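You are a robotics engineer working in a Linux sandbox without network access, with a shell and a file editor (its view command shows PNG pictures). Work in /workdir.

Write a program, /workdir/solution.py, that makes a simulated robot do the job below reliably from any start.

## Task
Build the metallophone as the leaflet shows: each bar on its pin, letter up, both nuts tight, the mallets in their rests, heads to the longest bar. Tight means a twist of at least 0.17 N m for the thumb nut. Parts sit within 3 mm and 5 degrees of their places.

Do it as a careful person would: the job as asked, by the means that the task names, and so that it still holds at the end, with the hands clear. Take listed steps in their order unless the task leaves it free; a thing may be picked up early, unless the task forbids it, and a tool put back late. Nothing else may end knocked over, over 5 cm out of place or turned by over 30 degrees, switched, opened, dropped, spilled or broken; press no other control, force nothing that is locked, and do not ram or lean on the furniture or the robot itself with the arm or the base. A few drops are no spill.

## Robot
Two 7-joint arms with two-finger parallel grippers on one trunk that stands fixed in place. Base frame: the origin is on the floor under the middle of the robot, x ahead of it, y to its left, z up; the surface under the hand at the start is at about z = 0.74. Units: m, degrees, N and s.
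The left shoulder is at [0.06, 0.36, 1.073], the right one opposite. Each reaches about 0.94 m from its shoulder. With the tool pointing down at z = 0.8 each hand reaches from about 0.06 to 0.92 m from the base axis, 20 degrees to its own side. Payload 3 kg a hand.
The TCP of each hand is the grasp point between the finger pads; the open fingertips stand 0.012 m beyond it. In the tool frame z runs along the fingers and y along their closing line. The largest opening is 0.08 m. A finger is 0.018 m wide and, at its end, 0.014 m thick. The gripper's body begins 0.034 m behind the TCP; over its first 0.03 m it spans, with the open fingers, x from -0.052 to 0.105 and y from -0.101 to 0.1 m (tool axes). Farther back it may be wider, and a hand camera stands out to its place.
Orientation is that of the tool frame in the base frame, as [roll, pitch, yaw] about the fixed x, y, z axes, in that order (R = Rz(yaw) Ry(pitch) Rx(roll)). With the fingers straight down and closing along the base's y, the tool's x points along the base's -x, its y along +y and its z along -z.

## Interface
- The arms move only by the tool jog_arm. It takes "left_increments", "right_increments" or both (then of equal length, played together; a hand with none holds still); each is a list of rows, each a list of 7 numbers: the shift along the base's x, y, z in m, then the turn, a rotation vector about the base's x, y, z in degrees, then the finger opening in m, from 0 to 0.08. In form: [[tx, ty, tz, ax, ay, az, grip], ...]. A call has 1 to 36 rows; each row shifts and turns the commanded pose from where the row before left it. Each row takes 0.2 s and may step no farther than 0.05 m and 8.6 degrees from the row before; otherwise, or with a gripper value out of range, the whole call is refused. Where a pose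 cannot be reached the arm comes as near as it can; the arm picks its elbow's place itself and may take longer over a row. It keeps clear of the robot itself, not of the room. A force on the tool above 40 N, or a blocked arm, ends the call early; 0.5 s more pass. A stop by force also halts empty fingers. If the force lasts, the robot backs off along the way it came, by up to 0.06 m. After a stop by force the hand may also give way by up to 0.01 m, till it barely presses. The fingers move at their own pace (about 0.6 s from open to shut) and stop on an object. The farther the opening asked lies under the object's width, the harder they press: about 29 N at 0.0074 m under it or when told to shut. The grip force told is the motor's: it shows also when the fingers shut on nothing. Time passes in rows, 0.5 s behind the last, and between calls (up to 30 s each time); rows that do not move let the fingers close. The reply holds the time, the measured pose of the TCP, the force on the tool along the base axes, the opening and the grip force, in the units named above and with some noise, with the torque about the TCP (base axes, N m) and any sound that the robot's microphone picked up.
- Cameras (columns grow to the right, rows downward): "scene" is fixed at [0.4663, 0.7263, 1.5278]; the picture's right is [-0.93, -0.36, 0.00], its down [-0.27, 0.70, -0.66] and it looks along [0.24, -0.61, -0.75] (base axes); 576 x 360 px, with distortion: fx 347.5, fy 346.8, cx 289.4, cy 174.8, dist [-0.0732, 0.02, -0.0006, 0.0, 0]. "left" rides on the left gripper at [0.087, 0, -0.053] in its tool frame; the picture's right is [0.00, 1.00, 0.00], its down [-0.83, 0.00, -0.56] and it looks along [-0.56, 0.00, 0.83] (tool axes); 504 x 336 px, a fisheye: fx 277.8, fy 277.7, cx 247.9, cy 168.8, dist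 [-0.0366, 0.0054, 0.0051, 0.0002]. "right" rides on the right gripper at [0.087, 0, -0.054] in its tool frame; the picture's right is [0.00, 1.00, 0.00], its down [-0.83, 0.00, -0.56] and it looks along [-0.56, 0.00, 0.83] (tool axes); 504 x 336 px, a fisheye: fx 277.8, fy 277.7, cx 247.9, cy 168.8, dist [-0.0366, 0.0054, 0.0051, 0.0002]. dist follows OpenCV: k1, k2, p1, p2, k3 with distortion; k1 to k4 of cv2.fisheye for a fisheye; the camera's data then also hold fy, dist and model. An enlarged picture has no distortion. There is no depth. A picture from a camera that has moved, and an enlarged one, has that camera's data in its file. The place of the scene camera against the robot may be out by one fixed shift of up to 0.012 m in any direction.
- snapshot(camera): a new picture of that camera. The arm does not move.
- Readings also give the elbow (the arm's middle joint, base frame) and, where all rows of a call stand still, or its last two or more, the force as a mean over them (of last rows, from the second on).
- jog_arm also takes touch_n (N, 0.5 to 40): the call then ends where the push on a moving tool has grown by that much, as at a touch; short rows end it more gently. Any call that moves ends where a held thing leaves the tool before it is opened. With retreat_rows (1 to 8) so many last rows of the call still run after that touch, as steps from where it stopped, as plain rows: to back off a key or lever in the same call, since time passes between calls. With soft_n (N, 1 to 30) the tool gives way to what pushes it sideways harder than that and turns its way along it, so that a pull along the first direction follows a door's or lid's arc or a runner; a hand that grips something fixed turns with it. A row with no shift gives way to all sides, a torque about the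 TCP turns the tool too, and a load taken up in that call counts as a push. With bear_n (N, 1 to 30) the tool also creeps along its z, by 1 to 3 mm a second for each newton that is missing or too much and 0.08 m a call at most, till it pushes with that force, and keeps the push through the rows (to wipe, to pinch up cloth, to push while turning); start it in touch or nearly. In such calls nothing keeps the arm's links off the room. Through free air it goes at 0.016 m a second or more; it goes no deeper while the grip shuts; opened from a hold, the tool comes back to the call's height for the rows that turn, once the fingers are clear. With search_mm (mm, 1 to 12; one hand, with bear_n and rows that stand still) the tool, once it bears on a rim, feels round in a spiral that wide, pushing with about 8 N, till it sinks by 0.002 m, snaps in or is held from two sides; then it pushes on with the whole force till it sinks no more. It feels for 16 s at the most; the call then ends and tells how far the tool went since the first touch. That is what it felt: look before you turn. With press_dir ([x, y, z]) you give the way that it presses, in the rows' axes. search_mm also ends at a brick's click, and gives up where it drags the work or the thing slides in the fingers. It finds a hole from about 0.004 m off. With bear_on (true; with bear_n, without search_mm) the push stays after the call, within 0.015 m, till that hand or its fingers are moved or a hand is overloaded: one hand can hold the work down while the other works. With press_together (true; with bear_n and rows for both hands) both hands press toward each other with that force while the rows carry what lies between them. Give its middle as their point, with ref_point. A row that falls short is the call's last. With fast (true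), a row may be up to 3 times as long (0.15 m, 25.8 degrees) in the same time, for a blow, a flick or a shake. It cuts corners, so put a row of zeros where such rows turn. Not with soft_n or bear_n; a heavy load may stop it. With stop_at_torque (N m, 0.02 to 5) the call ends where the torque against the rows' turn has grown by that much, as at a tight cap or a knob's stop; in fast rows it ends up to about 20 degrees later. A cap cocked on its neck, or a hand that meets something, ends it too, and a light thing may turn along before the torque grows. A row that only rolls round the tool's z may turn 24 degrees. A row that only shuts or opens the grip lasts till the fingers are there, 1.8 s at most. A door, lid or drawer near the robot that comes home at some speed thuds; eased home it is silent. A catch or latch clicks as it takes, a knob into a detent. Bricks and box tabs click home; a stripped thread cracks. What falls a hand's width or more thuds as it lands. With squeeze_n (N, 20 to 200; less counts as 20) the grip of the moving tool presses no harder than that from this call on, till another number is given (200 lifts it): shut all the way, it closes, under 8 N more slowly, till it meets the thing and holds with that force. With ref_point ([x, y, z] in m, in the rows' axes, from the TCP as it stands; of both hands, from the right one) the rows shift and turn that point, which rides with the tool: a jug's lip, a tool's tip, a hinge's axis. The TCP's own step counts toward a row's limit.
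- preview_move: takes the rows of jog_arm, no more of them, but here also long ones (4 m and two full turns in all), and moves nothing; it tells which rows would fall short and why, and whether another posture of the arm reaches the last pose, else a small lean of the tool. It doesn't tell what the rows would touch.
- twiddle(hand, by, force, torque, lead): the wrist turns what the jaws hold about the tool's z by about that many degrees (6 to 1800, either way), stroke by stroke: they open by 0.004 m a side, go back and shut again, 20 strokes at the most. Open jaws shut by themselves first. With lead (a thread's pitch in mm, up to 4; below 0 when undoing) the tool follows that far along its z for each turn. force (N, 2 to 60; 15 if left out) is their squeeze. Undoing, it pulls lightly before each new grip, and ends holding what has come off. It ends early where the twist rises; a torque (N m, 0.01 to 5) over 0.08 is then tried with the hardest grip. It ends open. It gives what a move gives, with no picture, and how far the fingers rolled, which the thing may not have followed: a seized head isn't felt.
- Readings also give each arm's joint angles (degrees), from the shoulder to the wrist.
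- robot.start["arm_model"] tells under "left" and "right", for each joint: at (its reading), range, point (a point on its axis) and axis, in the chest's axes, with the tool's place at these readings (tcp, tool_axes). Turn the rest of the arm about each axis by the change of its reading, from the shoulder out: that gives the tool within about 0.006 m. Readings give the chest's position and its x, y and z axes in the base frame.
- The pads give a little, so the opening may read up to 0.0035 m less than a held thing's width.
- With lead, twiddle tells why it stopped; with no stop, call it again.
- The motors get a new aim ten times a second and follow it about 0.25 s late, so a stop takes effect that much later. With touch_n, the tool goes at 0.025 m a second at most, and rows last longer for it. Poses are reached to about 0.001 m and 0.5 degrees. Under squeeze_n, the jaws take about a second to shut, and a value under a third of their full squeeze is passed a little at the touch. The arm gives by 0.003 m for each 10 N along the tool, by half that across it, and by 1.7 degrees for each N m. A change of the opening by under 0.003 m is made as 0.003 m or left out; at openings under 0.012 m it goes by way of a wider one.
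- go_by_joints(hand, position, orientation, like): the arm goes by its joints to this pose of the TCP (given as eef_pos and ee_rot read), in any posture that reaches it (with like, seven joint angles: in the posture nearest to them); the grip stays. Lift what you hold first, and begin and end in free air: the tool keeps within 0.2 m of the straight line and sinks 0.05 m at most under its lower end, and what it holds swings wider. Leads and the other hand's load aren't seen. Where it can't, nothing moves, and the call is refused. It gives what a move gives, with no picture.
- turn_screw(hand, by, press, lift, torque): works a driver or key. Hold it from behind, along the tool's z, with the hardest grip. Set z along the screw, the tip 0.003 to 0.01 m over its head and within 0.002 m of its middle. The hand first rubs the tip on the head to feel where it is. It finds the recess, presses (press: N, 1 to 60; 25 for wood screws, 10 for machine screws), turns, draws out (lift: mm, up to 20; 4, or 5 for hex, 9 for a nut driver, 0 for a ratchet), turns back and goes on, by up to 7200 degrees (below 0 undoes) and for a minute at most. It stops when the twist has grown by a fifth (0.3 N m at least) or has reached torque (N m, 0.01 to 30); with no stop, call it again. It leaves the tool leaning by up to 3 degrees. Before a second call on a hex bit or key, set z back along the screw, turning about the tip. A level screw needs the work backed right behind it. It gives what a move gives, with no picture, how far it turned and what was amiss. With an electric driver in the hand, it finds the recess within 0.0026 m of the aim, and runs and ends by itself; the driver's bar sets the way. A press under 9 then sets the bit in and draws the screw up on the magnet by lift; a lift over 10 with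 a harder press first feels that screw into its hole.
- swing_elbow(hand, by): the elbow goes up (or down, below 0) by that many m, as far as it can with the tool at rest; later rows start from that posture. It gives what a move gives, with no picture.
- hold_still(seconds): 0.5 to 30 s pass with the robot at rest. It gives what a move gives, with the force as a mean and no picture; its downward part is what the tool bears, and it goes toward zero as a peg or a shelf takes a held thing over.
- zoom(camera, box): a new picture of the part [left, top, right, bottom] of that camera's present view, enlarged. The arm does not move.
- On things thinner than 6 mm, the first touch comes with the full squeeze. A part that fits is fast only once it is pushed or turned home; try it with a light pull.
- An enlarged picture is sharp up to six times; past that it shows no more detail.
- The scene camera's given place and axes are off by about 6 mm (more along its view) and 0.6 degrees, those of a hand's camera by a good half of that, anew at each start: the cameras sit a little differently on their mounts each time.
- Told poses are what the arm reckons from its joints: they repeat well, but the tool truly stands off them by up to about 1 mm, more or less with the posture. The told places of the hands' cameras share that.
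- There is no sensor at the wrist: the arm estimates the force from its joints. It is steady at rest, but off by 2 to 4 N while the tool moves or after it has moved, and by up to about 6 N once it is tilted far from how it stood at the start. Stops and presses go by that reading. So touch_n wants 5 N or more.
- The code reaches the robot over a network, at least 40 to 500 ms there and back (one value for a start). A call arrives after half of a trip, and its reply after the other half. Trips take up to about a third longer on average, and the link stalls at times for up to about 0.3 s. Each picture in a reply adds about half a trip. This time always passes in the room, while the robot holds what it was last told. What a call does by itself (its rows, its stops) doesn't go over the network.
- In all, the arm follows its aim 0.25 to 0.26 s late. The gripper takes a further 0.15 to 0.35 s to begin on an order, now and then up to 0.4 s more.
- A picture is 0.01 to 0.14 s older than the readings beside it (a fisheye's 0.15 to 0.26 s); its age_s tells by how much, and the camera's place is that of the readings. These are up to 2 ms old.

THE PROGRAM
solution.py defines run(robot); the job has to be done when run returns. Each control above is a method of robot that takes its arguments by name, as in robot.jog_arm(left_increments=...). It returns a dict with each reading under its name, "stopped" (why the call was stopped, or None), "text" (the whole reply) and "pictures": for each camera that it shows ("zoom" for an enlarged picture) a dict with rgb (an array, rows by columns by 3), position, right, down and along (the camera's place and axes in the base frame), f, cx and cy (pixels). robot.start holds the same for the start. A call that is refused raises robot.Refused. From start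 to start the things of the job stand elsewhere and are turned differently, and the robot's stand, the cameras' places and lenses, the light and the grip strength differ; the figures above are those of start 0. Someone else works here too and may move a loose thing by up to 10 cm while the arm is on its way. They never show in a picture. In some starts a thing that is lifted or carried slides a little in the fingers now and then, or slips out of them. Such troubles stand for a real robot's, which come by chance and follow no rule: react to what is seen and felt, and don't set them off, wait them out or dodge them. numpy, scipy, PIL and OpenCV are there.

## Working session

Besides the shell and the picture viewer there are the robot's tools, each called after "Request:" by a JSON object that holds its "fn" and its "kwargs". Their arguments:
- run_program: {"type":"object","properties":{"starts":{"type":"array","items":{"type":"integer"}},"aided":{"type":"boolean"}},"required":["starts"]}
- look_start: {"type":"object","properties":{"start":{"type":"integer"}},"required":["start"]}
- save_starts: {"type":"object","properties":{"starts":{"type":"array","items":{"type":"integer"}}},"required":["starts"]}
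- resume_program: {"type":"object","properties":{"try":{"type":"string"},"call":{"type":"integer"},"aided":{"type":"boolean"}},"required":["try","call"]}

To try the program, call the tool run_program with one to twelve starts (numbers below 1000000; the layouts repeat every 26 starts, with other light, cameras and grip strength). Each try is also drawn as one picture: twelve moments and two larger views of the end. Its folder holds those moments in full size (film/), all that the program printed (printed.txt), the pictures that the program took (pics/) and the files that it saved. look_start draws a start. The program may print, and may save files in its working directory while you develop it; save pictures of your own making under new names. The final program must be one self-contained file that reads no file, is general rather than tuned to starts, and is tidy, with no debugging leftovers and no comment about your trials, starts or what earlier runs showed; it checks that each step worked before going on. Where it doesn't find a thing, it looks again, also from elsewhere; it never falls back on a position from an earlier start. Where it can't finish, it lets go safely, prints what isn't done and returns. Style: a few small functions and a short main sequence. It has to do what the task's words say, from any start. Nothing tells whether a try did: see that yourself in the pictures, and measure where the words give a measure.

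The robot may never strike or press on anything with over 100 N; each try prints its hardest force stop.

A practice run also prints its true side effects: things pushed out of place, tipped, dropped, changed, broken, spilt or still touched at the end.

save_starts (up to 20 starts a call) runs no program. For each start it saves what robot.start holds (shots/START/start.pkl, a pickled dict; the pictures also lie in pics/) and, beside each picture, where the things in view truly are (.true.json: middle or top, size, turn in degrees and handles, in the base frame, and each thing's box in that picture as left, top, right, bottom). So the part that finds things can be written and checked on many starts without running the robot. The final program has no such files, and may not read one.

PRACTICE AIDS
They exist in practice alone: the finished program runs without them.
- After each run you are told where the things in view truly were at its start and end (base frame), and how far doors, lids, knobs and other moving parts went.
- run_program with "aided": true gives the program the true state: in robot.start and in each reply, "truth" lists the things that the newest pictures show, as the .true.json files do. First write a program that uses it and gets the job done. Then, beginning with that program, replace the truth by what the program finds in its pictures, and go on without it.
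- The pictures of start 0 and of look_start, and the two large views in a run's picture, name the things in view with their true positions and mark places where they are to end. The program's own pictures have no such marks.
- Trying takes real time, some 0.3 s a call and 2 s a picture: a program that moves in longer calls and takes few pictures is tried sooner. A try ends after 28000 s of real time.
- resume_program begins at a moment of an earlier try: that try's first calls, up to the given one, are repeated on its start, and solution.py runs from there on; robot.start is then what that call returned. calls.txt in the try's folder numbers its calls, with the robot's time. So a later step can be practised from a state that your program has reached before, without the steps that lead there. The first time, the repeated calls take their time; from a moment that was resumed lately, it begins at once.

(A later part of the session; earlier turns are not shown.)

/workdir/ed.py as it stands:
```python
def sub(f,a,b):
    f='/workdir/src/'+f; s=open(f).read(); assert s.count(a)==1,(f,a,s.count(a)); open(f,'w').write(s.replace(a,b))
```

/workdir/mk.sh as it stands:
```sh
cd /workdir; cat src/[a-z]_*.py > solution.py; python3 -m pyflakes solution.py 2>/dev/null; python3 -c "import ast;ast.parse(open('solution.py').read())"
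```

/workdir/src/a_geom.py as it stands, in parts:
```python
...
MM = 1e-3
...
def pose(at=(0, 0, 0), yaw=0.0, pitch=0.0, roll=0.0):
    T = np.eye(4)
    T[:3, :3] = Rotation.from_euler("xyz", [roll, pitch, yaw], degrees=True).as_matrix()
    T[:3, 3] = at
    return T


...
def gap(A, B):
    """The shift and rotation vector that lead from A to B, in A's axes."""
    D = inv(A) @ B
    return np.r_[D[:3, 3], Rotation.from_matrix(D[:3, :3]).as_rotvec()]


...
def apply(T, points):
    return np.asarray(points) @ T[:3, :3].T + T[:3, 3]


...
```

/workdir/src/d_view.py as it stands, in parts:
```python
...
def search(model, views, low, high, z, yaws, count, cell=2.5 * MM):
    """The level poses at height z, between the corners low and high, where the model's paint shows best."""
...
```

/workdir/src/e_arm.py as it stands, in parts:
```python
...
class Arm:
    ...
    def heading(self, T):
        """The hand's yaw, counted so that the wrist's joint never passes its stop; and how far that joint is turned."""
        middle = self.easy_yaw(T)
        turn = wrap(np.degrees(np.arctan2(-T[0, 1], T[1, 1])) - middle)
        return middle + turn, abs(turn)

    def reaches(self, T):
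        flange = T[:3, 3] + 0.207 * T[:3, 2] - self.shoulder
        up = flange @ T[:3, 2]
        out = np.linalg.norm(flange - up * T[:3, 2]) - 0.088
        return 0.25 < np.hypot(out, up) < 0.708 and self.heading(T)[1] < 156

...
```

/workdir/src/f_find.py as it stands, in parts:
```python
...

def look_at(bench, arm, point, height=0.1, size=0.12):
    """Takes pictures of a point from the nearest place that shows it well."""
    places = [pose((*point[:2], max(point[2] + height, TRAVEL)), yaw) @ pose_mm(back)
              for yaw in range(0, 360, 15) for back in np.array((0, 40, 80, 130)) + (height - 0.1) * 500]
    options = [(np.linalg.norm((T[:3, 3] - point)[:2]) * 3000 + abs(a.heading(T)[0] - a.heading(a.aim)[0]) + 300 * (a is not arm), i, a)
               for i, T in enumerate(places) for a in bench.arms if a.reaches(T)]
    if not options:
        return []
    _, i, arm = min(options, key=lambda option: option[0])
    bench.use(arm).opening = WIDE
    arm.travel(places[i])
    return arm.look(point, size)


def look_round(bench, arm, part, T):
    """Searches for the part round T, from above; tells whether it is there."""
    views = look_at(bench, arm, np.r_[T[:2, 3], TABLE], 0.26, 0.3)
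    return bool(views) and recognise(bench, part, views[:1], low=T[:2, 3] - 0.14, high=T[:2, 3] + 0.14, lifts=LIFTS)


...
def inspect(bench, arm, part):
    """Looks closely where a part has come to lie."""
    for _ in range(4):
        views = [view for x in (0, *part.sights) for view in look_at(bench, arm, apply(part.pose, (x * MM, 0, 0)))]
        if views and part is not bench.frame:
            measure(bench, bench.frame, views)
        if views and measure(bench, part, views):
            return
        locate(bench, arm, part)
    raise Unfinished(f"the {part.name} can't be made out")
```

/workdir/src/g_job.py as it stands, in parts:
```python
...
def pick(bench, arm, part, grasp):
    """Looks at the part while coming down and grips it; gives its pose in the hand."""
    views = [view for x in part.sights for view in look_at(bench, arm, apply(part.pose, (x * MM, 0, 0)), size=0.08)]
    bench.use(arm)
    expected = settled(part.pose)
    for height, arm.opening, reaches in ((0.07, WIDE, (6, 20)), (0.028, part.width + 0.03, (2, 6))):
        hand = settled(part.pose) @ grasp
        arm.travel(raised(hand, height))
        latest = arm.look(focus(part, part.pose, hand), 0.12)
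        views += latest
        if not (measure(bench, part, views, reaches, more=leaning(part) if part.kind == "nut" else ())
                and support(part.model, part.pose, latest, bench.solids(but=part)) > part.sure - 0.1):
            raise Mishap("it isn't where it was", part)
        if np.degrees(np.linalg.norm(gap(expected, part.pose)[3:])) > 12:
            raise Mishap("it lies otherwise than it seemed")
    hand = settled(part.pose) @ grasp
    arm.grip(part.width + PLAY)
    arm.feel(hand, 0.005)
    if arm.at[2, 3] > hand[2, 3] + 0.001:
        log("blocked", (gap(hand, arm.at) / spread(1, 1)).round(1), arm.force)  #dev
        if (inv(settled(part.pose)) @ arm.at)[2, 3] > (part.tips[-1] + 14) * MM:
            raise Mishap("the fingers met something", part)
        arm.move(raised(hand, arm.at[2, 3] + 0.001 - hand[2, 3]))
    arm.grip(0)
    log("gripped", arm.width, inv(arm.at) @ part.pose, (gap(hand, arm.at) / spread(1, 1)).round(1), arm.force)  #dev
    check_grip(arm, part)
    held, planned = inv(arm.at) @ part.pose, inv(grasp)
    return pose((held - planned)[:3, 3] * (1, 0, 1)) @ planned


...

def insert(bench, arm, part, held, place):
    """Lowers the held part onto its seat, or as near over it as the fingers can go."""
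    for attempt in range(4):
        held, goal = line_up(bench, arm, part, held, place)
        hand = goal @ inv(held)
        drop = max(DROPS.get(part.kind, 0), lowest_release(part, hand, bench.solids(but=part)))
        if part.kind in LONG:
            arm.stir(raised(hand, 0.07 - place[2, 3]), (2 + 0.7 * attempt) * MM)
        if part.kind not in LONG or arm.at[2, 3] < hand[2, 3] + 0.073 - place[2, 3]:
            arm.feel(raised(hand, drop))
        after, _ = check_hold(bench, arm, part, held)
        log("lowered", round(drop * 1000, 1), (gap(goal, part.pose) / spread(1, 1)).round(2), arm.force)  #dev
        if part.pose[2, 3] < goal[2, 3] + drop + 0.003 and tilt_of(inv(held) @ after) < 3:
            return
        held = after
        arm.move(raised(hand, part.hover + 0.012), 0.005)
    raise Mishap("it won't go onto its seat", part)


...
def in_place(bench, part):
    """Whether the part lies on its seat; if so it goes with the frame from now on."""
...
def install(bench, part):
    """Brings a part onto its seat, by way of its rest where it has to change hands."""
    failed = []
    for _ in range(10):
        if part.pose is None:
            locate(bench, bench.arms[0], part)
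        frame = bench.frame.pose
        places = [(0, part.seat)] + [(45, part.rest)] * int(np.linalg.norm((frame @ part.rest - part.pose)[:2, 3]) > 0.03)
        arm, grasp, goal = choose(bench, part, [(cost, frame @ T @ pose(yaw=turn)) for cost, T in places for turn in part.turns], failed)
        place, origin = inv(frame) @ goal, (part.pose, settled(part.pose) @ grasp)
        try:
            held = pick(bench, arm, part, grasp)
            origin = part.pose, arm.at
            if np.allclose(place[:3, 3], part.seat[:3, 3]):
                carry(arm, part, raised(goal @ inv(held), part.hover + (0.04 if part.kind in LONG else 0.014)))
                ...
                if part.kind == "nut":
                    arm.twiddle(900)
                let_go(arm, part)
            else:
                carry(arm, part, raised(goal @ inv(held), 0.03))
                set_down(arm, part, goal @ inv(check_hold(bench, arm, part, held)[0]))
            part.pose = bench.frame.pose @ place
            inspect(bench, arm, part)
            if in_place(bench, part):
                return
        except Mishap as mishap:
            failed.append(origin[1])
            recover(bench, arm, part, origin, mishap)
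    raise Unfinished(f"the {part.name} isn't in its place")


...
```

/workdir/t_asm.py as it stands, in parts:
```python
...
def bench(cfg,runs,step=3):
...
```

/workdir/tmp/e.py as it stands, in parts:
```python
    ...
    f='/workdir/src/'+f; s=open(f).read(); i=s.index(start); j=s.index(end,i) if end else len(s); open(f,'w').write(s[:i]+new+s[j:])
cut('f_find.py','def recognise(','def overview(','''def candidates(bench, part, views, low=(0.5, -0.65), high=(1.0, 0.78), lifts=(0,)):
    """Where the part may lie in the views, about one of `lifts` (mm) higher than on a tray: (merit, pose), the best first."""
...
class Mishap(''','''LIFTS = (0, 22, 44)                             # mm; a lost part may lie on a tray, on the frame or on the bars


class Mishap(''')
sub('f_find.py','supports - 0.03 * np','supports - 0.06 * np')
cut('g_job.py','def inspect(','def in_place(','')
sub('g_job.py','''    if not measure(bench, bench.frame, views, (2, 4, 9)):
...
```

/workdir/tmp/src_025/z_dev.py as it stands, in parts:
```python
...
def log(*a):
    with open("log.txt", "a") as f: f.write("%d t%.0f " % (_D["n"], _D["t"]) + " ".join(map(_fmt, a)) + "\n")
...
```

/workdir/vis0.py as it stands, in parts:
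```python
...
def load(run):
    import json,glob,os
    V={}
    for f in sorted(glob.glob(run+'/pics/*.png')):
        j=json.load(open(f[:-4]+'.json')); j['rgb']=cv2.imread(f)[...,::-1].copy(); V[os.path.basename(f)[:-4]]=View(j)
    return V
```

```bash
cd /workdir && cut -c1-200 runs/030_start5/log.txt | grep -v "held\|gripped"
```

```text
737 t0 ===== mallet
737 t0 CHECKPOINT 737
737 t0 choose mallet 86 right [10.0 0.0 2.0|0.0 0.0 180.0] [585.8 77.4 767.1|0.0 0.0 90.7] [-13.5 16.6 -4.4 104.1 1.6 59.4 -18.4]
745 t1483   fit#184 mallet 0.83 [766.6 -323.0 755.5|0.0 -0.5 -0.4] d (2.4 2.1 -1.2 -0 0.3 -0) err (1.6 1 -2.5) tilt 9
750 t1489   fit#185 mallet 0.75 [766.7 -323.0 754.6|0.0 -0.9 -0.4] d (0.1 0 -0.9 -0 -0.4 0) err (1.7 1 -3.4) tilt 9
759 t1504   fit#186 mallet 0.61 [584.9 77.5 796.0|0.2 0.2 90.3] d (0 1.1 1 0 0.2 -0.4) err (-1.1 2.5 -3) tilt 10
759 t1504   fit#187 frame 0.61 [678.9 76.0 742.0|-0.0 0.0 -90.4] d (2.6 -1.9 2.9 0 0 -1.1) err (-0.1 -2.1 2.5) tilt 0
759 t1504 align 1.8 (0.91 -0.97 25.94 0.2 0.18 0.67)
762 t1508   fit#188 mallet 0.78 [584.2 76.4 784.4|-0.3 0.1 89.3] d (0 0.1 0.1 -0 0 -0) err (-1.8 1.4 -2.6) tilt 10
762 t1508   fit#189 frame 0.57 [678.8 77.1 742.0|-0.0 0.0 -89.9] d (-1.1 -0.1 0 0 -0 0.5) err (-0.2 -0.9 2.5) tilt 0
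762 t1508 align 1.61 (-0.38 -0.34 14.4 -0.3 0.08 -0.82)
766 t1512   fit#190 mallet 0.59 [584.1 76.4 784.0|0.2 0.2 90.3] d (0 -0 -0 0 -0 0.1) err (-1.9 1.4 -3) tilt 10
766 t1512   fit#191 frame 0.64 [679.0 76.1 742.0|0.0 0.0 -90.3] d (1 0.2 -0.1 0 0 -0.5) err (0 -1.9 2.5) tilt 0
766 t1512 align 0.86 (-0.15 -0.09 13.98 0.2 0.17 0.63)
769 t1516   fit#192 mallet 0.52 [584.1 77.1 774.5|0.2 0.2 89.8] d (0 0.1 0.1 0 0 -0) err (-1.9 2.1 -2.5) tilt 10
769 t1516 lowered 4.0 (0.56 -0.02 4.54 0.2 0.18 0.11) (2 0.9 0.9)
778 t1525   fit#193 frame 0.67 [679.3 77.1 741.1|0.0 0.0 -90.1] d (-1.1 0.3 -0.9 0 0 0.2) err (0.3 -0.9 1.6) tilt 0
778 t1525   fit#194 mallet 0.93 [585.1 75.6 768.2|0.0 0.5 89.9] d (-1 -1.1 -1.8 0 0.5 0.2) err (-0.9 0.6 0.2) tilt 9
778 t1525 offset mallet (-1.73 -0.8 -0.97 0 0.52 0.03)
778 t1525 choose mallet 0 left [30.0 0.0 2.0|0.0 0.0 0.0] [584.3 77.3 769.1|-0.0 -0.0 89.9] [-18.2 16.5 0.6 104.4 0.1 59.0 -17.5]
786 t1548   fit#195 mallet 0.7 [586.5 75.3 769.4|0.0 -0.1 90.6] d (-0.3 -1.4 1.2 -0 -0.6 0.7) err (0.5 0.3 1.4) tilt 9
791 t1553   fit#196 mallet 0.7 [586.5 75.3 769.3|0.0 -0.1 90.6] d (0 -0 -0 -0 0 0) err (0.5 0.3 1.3) tilt 9
798 t1562   fit#197 mallet 0.89 [584.3 77.8 796.2|0.1 -0.1 90.3] d (0.1 -0.4 -0.8 -0 -0.1 0.3) err (0.3 -0.2 1.2) tilt 9
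798 t1562   fit#198 frame 0.67 [681.5 79.5 739.9|-0.0 -0.0 -88.8] d (-2.4 2.2 -1.3 -0 -0 1.3) err (2.5 1.5 0.4) tilt 0
798 t1562 align 3.02 (0.29 2.23 28.35 0.1 -0.12 -0.89)
801 t1566   fit#199 mallet 0.97 [586.3 77.8 781.3|0.1 -0.0 91.4] d (0.1 0 -0.6 -0 0.1 0.1) err (0.3 -0.2 0.3) tilt 9
801 t1566   fit#200 frame 0.68 [681.6 79.7 739.6|0.0 -0.0 -88.9] d (-0.1 0.1 -0.3 0 -0 -0.1) err (2.6 1.7 0.1) tilt 0
801 t1566 align 0.77 (-0.03 0.35 13.76 0.1 -0.01 0.28)
805 t1571   fit#201 mallet 1.0 [586.7 77.9 782.1|0.1 -0.1 90.8] d (-0.1 -0.1 0.2 0 -0.1 -0) err (0.7 -0.1 0.1) tilt 9
805 t1571   fit#202 frame 0.67 [681.6 79.4 739.5|0.0 -0.0 -88.9] d (0.3 -0.1 -0.1 -0 -0 -0) err (2.6 1.4 0) tilt 0
805 t1571 align 0.55 (0.3 -0.1 14.63 0.1 -0.09 -0.24)
808 t1576   fit#203 mallet 0.98 [586.5 77.7 771.5|0.1 -0.1 90.9] d (0 0.1 -0.1 0 0 0.1) err (0.5 -0.3 0.5) tilt 9
808 t1576 lowered 4.0 (0.05 0.08 4 0.1 -0.05 -0.15) (1.7 1 3)
817 t1585   fit#204 frame 0.63 [680.8 79.2 739.3|-0.0 0.0 -89.3] d (0.2 -0.8 -0.2 -0 0 -0.3) err (1.8 1.2 -0.2) tilt 0
817 t1585   fit#205 mallet 0.74 [586.4 77.2 767.4|-0.0 -0.3 90.9] d (-0.4 0.2 -0.1 -0 -0.3 -0.2) err (0.4 -0.8 -0.6) tilt 9
817 t1585 offset mallet (-0.8 -0.65 0.03 -0.03 -0.29 0.14)
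823 t1597   fit#206 frame 0.59 [680.7 78.5 739.3|-0.0 -0.0 -89.3] d (0.7 -0.1 0 -0 -0 -0) err (1.7 0.5 -0.2) tilt 0
823 t1597   fit#207 mallet 0.68 [616.0 77.2 767.3|-0.0 -0.1 90.3] d (-0.1 -0.2 -0.1 -0 -0 -0.2) err (1 -0.8 -0.7) tilt 9
823 t1597 offset mallet (-0.45 -0.25 -0.05 -0.01 -0.15 -0.41)
826 t1613 VIEW left 180 -104
826 t1613   fit#208 frame 0.64 [681.2 78.4 740.0|0.0 -0.0 -89.5] d (0.1 0.5 0.7 0 -0 -0.2) err (2.2 0.5 0.5) tilt 0
826 t1613   fit#209 mallet 0.82 [616.5 77.6 768.0|-0.0 -0.0 90.5] d (0.2 -0 -0 0 0.1 0.3) err (1.5 -0.4 -0) tilt 9
826 t1613 offset mallet (-0.27 -0.28 -0.08 -0.01 -0.06 -0.08)
826 t1613   fit#210 mallet 0.83 [586.8 77.3 768.0|-0.0 -0.2 90.8] d (0.6 0 -0.1 -0 0 0.1) err (0.8 -0.7 -0) tilt 9
826 t1613 offset mallet (-0.23 -0.62 -0.05 -0.03 -0.25 0.27)
829 t1621 VIEW left 180 0
829 t1621   fit#211 frame 0.55 [680.7 78.3 739.6|0.0 -0.0 -89.3] d (0.1 -0.5 -0.5 0 0 0.1) err (1.7 0.3 0.1) tilt 0
829 t1621   fit#212 mallet 0.88 [616.5 77.3 767.0|-0.0 -0.0 90.9] d (-0 -0.5 -0.5 0 0 0.3) err (1.5 -0.7 -1) tilt 9
829 t1621 offset mallet (-0.28 -0.8 -0.58 -0.01 -0.02 0.2)
829 t1621   fit#213 mallet 0.9 [586.7 76.6 766.9|-0.0 -0.2 91.1] d (-0.4 -0.4 -0.6 0 0.1 0.2) err (0.7 -1.4 -1.1) tilt 9
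829 t1621 offset mallet (-0.59 -0.99 -0.69 -0.01 -0.19 0.43)
832 t1631 VIEW left 90 -104
832 t1631   fit#214 frame 0.62 [681.3 79.3 739.5|0.0 0.0 -89.2] d (-1 0.6 -0.1 -0 0 0.2) err (2.3 1.3 -0) tilt 0
832 t1631   fit#215 mallet 0.85 [616.6 77.5 767.0|-0.0 -0.2 90.6] d (-0.5 0.6 0.1 -0 -0.2 -0.5) err (1.6 -0.5 -1) tilt 9
832 t1631 offset mallet (-0.82 -0.24 -0.52 -0.02 -0.2 -0.25)
832 t1631   fit#216 mallet 0.67 [586.7 77.1 767.1|-0.0 -0.2 90.9] d (-0.2 0.6 0.3 -0 0 -0.4) err (0.7 -0.9 -0.9) tilt 9
832 t1631 offset mallet (-0.81 -0.4 -0.38 -0.02 -0.16 0.02)
835 t1639 VIEW left 90 0
835 t1639   fit#217 frame 0.55 [680.4 77.9 740.4|-0.0 -0.0 -89.3] d (1.4 -0.9 0.9 -0 -0 -0.2) err (1.4 -0.1 0.9) tilt 0
835 t1639   fit#218 mallet 0.56 [615.8 76.2 768.0|-0.0 -0.2 90.6] d (-0.1 -0.1 0.1 -0 0 0.2) err (0.8 -1.8 -0) tilt 9
835 t1639 offset mallet (-0.89 -0.37 -0.41 -0.02 -0.17 -0.05)
835 t1639   fit#219 mallet 0.56 [586.1 75.9 768.0|-0.0 -0.2 90.8] d (0 -0.3 -0 -0 -0 0.1) err (0.1 -2.1 -0) tilt 9
835 t1639 offset mallet (-0.8 -0.68 -0.42 -0.03 -0.16 0.08)
838 t1649 VIEW left 0 -104
838 t1649   fit#220 frame 0.67 [681.1 78.8 738.5|0.0 0.0 -89.0] d (-0.9 0.7 -1.9 0 0 0.3) err (2.1 0.8 -1) tilt 0
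838 t1649   fit#221 mallet 0.89 [616.0 77.4 766.3|-0.0 -0.1 90.7] d (0.7 0.5 0.2 -0 0 -0.2) err (1 -0.6 -1.7) tilt 9
838 t1649 offset mallet (-0.24 0.13 -0.17 -0.02 -0.13 -0.27)
838 t1649   fit#222 mallet 0.92 [586.4 77.2 766.5|-0.0 -0.1 91.1] d (0.8 0.4 0.4 -0 0 0) err (0.4 -0.8 -1.5) tilt 9
838 t1649 offset mallet (0.02 -0.25 -0 -0.04 -0.15 0.1)
841 t1655 VIEW left 0 0
841 t1655   fit#223 frame 0.62 [680.1 79.1 740.0|0.0 -0.0 -89.3] d (-0.3 -1 1.5 0 -0 -0.3) err (1.1 1.1 0.5) tilt 0
841 t1655   fit#224 mallet 0.86 [615.2 77.9 767.1|-0.0 -0.1 90.6] d (-0.2 -0.3 -0.7 -0 -0 0.2) err (0.2 -0.1 -0.9) tilt 9
841 t1655 offset mallet (-0.42 -0.13 -0.9 -0.04 -0.15 -0.11)
841 t1655   fit#225 mallet 0.93 [585.6 77.6 767.2|-0.1 -0.1 91.0] d (-0.4 -0.2 -0.9 -0 0 0.2) err (-0.4 -0.4 -0.8) tilt 9
841 t1655 offset mallet (-0.38 -0.45 -0.87 -0.06 -0.14 0.26)
845 t1670 VIEW left 270 -104
845 t1670   fit#226 frame 0.64 [681.9 78.8 740.0|0.0 -0.0 -89.3] d (0.3 1.8 -0 -0 0 0) err (2.9 0.8 0.5) tilt 0
845 t1670   fit#227 mallet 0.92 [617.2 78.0 767.3|-0.0 -0.2 90.7] d (0.4 -0.1 0.2 -0 -0 0.1) err (2.2 0 -0.7) tilt 9
845 t1670 offset mallet (0 -0.25 -0.73 -0.04 -0.19 -0)
845 t1670   fit#228 mallet 0.86 [587.6 77.6 767.3|-0.1 -0.2 91.1] d (0.3 -0.2 0.1 -0 -0 0.1) err (1.6 -0.4 -0.7) tilt 9
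845 t1670 offset mallet (-0.04 -0.68 -0.75 -0.06 -0.18 0.38)
845 t1670 no reach left 270 0
849 t1685 VIEW right 180 -104
849 t1685   fit#229 frame 0.6 [678.4 78.1 740.9|0.0 -0.0 -90.3] d (0.7 -3.5 0.9 0 -0 -1) err (-0.6 0.1 1.4) tilt 0
849 t1685   fit#230 mallet 0.59 [613.2 78.0 768.6|-0.0 0.0 89.7] d (-0.3 0.5 0.5 0 0.2 -0) err (-1.8 0 0.6) tilt 9
849 t1685 offset mallet (-0.34 0.23 -0.21 -0.04 0.03 -0.03)
849 t1685   fit#231 mallet 0.71 [583.6 78.3 767.9|-0.1 -0.2 90.2] d (-0.1 0.4 -0.2 0 0 0) err (-2.4 0.3 -0.1) tilt 9
849 t1685 offset mallet (-0.19 -0.26 -0.94 -0.06 -0.17 0.42)
852 t1693 VIEW right 180 0
852 t1693   fit#232 frame 0.54 [680.2 77.2 740.5|0.0 -0.0 -90.0] d (0.9 1.8 -0.4 -0 0 0.2) err (1.2 -0.8 1) tilt 0
852 t1693   fit#233 mallet 0.82 [615.0 76.6 768.0|-0.0 0.0 89.8] d (-0.3 -0 -0.2 0 0 -0.2) err (0 -1.4 0) tilt 9
852 t1693 offset mallet (-0.65 0.21 -0.45 -0.03 0.03 -0.22)
852 t1693   fit#234 mallet 0.95 [585.3 76.5 767.9|-0.1 -0.1 90.2] d (-0.5 0.2 0.4 -0 0.1 -0.2) err (-0.7 -1.5 -0.1) tilt 9
852 t1693 offset mallet (-0.68 -0.04 -0.52 -0.07 -0.1 0.22)
852 t1693 no reach right 90 -104
852 t1693 no reach right 90 0
855 t1706 VIEW right 0 -104
855 t1706   fit#235 frame 0.67 [679.0 77.8 739.3|0.0 0.0 -90.1] d (-0.6 -1.3 -1.1 -0 0 -0) err (-0 -0.2 -0.2) tilt 0
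855 t1706   fit#236 mallet 0.9 [613.9 77.7 767.0|-0.1 0.1 89.8] d (0.5 -0.1 0.1 -0 0 0.1) err (-1.1 -0.3 -1) tilt 9
855 t1706 offset mallet (-0.12 0.07 -0.34 -0.06 0.06 -0.1)
855 t1706   fit#237 mallet 0.94 [584.3 77.9 767.3|-0.1 0.1 90.2] d (0.7 -0.3 0.5 -0 0.2 0.1) err (-1.7 -0.1 -0.7) tilt 9
855 t1706 offset mallet (-0 -0.35 -0.01 -0.09 0.07 0.27)
858 t1712 VIEW right 0 0
858 t1712   fit#238 frame 0.65 [679.8 77.7 740.1|0.0 -0.0 -90.2] d (0.1 0.8 0.8 -0 -0 -0.1) err (0.8 -0.3 0.6) tilt 0
858 t1712   fit#239 mallet 0.61 [615.3 77.9 767.6|-0.1 0.0 89.8] d (0.1 -0.5 -0.1 -0 -0 0.1) err (0.3 -0.1 -0.4) tilt 9
858 t1712 offset mallet (-0.07 -0.45 -0.46 -0.08 0.02 0.02)
858 t1712   fit#240 mallet 0.81 [585.0 78.0 767.7|-0.1 0.1 90.2] d (-0.1 0.1 -0.4 0 -0 0.1) err (-1 -0 -0.3) tilt 9
858 t1712 offset mallet (-0.07 -0.22 -0.37 -0.09 0.05 0.38)
861 t1720 VIEW right 270 -104
861 t1720   fit#241 frame 0.68 [678.9 77.3 741.0|0.0 0.0 -90.1] d (0.5 -0.9 0.9 0 0 0.1) err (-0.1 -0.7 1.5) tilt 0
861 t1720   fit#242 mallet 0.93 [614.2 77.3 768.6|-0.1 0.0 89.9] d (0 0.2 -0 0 -0 -0.1) err (-0.8 -0.7 0.6) tilt 9
861 t1720 offset mallet (-0.05 -0.23 -0.47 -0.08 0.01 -0.04)
861 t1720   fit#243 mallet 0.85 [584.7 77.2 768.6|-0.1 0.1 90.3] d (-0.1 -0.5 -0.1 0 0 -0) err (-1.3 -0.8 0.6) tilt 9
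861 t1720 offset mallet (-0.13 -0.76 -0.47 -0.09 0.07 0.35)
864 t1727 VIEW right 270 0
864 t1727   fit#244 frame 0.63 [679.5 77.2 741.2|0.0 0.0 -90.3] d (0 0.6 0.1 0 0 -0.2) err (0.5 -0.8 1.7) tilt 0
864 t1727   fit#245 mallet 0.97 [614.6 77.2 768.4|-0.1 0.1 89.6] d (-0.3 0.1 -0.3 -0 0.1 -0.1) err (-0.4 -0.8 0.4) tilt 9
864 t1727 offset mallet (-0.32 -0.15 -0.79 -0.08 0.1 -0.1)
864 t1727   fit#246 mallet 0.94 [585.0 77.3 768.4|-0.1 0.1 90.1] d (-0.3 0.3 -0.3 -0 0.1 0) err (-1 -0.7 0.4) tilt 9
864 t1727 offset mallet (-0.39 -0.47 -0.76 -0.09 0.15 0.36)
865 t1738 END real 438
```

```bash
cd /workdir && cat > t_mal.py <<'EOF'
import re,sys,glob,pickle,numpy as np
for d in sorted(sum((glob.glob(f'runs/{r}_*') for r in sys.argv[1:]),[])):
    side=k=None
    for l in open(d+'/log.txt'):
        m=re.search(r'choose mallet \d+ (left|right) (\[.*?\])',l)
        if m: side=m[1]+m[2]
        m=re.search(r'fit#(\d+) mallet',l)
        if m: k=int(m[1])
        if 'offset mallet' in l and side:
            try: p=pickle.load(open(d+'/fit%03d.pkl'%k,'rb'))
            except Exception: print(d,side,l.strip()); side=None; continue
            f=[t for t in p['truth'] if 'frame' in t['name']][0]
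            ms=min([t for t in p['truth'] if t['name']=='mallet'],key=lambda t:np.linalg.norm(p['T'][:3,3]-t['centre']))
            a=np.radians(f['yaw']); v=(np.array(ms['centre'])-f['centre'])*1000
            print(d,side,'true axial %.1f across %.1f'%(-(v[0]*np.cos(a)+v[1]*np.sin(a)),-v[0]*np.sin(a)+v[1]*np.cos(a)),'measured',l.split('mallet')[1].strip()); side=None
EOF
python3 t_mal.py 020 021 022 023 024 025 026 027 029 030 2>&1 | tail -30
```

```text
runs/024_start19 left[-10.0 0.0 2.0|0.0 0.0 0.0] true axial -2.0 across -65.0 measured (-1.38 -0.24 0.68 -0.03 -0.49 0.09)
runs/024_start19 right[-25.0 0.0 2.0|0.0 0.0 180.0] true axial 1.0 across -95.0 measured (0.82 -0.78 -0.43 0 0.23 -0.45)
runs/025_start17 left[-10.0 0.0 8.5|0.0 0.0 0.0] true axial 0.0 across -65.0 measured (0.2 -0.63 -0.9 -0.01 -0.31 -0.28)
runs/025_start17 right[-10.0 0.0 8.5|0.0 0.0 180.0] true axial -3.0 across -95.0 measured (-3.91 -0.33 0.7 0 0.22 0.19)
runs/025_start17 left[-10.0 0.0 8.5|0.0 0.0 0.0] true axial -1.0 across -95.0 measured (-1.26 -0.42 -1 -0.01 -0.26 -0.25)
runs/027_start0 left[10.0 0.0 2.0|0.0 0.0 0.0] true axial -1.0 across -65.0 measured (0.02 0.5 0.65 -0.01 -0.62 -0.49)
runs/027_start0 right[30.0 0.0 3.2|0.0 12.0 180.0] true axial -1.0 across -94.0 measured (0.86 -0.15 -1.6 0.01 0.48 -0.51)
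runs/027_start13 left[10.0 0.0 8.5|0.0 0.0 0.0] true axial 1.0 across -64.0 measured (-0.5 0.24 -0.74 -0.02 -0.24 -0.43)
runs/027_start13 right[-10.0 0.0 2.0|0.0 0.0 180.0] true axial -2.0 across -94.0 measured (-0.83 0.31 -1.55 0.01 0.54 0.25)
runs/027_start3 left[10.0 0.0 8.5|0.0 0.0 0.0] true axial -1.0 across -64.0 measured (-0.61 0.28 -0.78 -0 -0.51 -0.39)
runs/027_start3 right[30.0 0.0 2.0|0.0 0.0 180.0] true axial -1.0 across -94.0 measured (1.07 -0.94 -1.35 0.01 0.42 -0.11)
runs/029_start5 left[10.0 0.0 2.0|0.0 0.0 0.0] true axial 0.0 across -64.0 measured (-0.3 -0 0.04 -0 -0.14 -0.2)
runs/029_start5 right[10.0 0.0 2.0|0.0 0.0 180.0] true axial -3.0 across -93.0 measured (-0.94 -0.51 -1.29 0.01 0.66 -0.17)
runs/030_start5 right[10.0 0.0 2.0|0.0 0.0 180.0] true axial -3.0 across -93.0 measured (-1.73 -0.8 -0.97 0 0.52 0.03)
runs/030_start5 left[30.0 0.0 2.0|0.0 0.0 0.0] true axial 0.0 across -93.0 measured (-0.8 -0.65 0.03 -0.03 -0.29 0.14)
```

```bash
cd /workdir && cat > tmp/x.py <<'EOF'
from ed import sub
sub('f_find.py','''def look_at(bench, arm, point, height=0.1, size=0.12):
    """Takes pictures of a point from the nearest place that shows it well."""''','''def look_at(bench, arm, point, height, size, across=(0, 0, 0)):
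    """Takes pictures of a point from the nearest place that shows it well, looking square to `across`."""''')
sub('f_find.py','''    options = [(np.linalg.norm((T[:3, 3] - point)[:2]) * 3000 + abs(a.heading(T)[0] - a.heading(a.aim)[0]) + 300 * (a is not arm), i, a)
               for i, T in enumerate(places) for a in bench.arms if a.reaches(T)]''','''    options = [(3000 * np.linalg.norm((T[:3, 3] - point)[:2]) + 250 * abs(T[:3, 0] @ across) + 300 * (a is not arm)
                + abs(a.heading(T)[0] - a.heading(a.aim)[0]), i, a) for i, T in enumerate(places) for a in bench.arms if a.reaches(T)]''')
sub('f_find.py','''def look_round(''','''def look_over(bench, arm, part, places, size):
    """Close looks at places along a part; at a mallet from the side, which shows best where it ends."""
    across = part.pose[:3, 0] * (part.kind == "mallet")
    return [view for x in places for view in look_at(bench, arm, apply(part.pose, (x * MM, 0, 0)), 0.1, size, across)]


def look_round(''')
sub('f_find.py','''[view for x in (0, *part.sights) for view in look_at(bench, arm, apply(part.pose, (x * MM, 0, 0)))]''','''look_over(bench, arm, part, (0, *part.sights), 0.12)''')
sub('g_job.py','''[view for x in part.sights for view in look_at(bench, arm, apply(part.pose, (x * MM, 0, 0)), size=0.08)]''','''look_over(bench, arm, part, part.sights, 0.08)''')
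sub('g_job.py','''    """Brings a part onto its seat, by way of its rest where it has to change hands."""
    failed = []
''','''    """Brings a part onto its seat, by way of its rest where it has to change hands.

    Nothing stops a mallet lengthwise, so a hand that has missed that way aims off by as much the next time.
    """
    failed, aim_off = [], dict.fromkeys(bench.arms, 0.0)
''')
sub('g_job.py','''                insert(bench, arm, part, held, place)
''','''                insert(bench, arm, part, held, place @ pose((aim_off[arm], 0, 0)))
''')
sub('g_job.py','''            if in_place(bench, part):
                return
        except''','''            if in_place(bench, part):
                return
            if part.kind == "mallet":
                aim_off[arm] -= 0.7 * np.clip(gap(bench.frame.pose @ part.seat, part.pose)[0], -3 * MM, 3 * MM)
        except''')
EOF
python3 - < tmp/x.py; python3 - <<'EOF'
# cost of turning 90 degrees must not outweigh looking across
import numpy as np
for y in range(0,91,15): print(y, 250*abs(np.cos(np.radians(y)))+y)
EOF
```

```text
0 250.0
15 256.4814565722671
30 246.50635094610968
45 221.7766952966369
60 185.00000000000003
75 139.70476127563018
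90 90.00000000000001
```

```bash
cd /workdir && sh mk.sh && df -h /workdir | tail -1 && du -sh runs
```

```text
/dev/vda        252G  4.5G   77G   6% /
3.1G	runs
```

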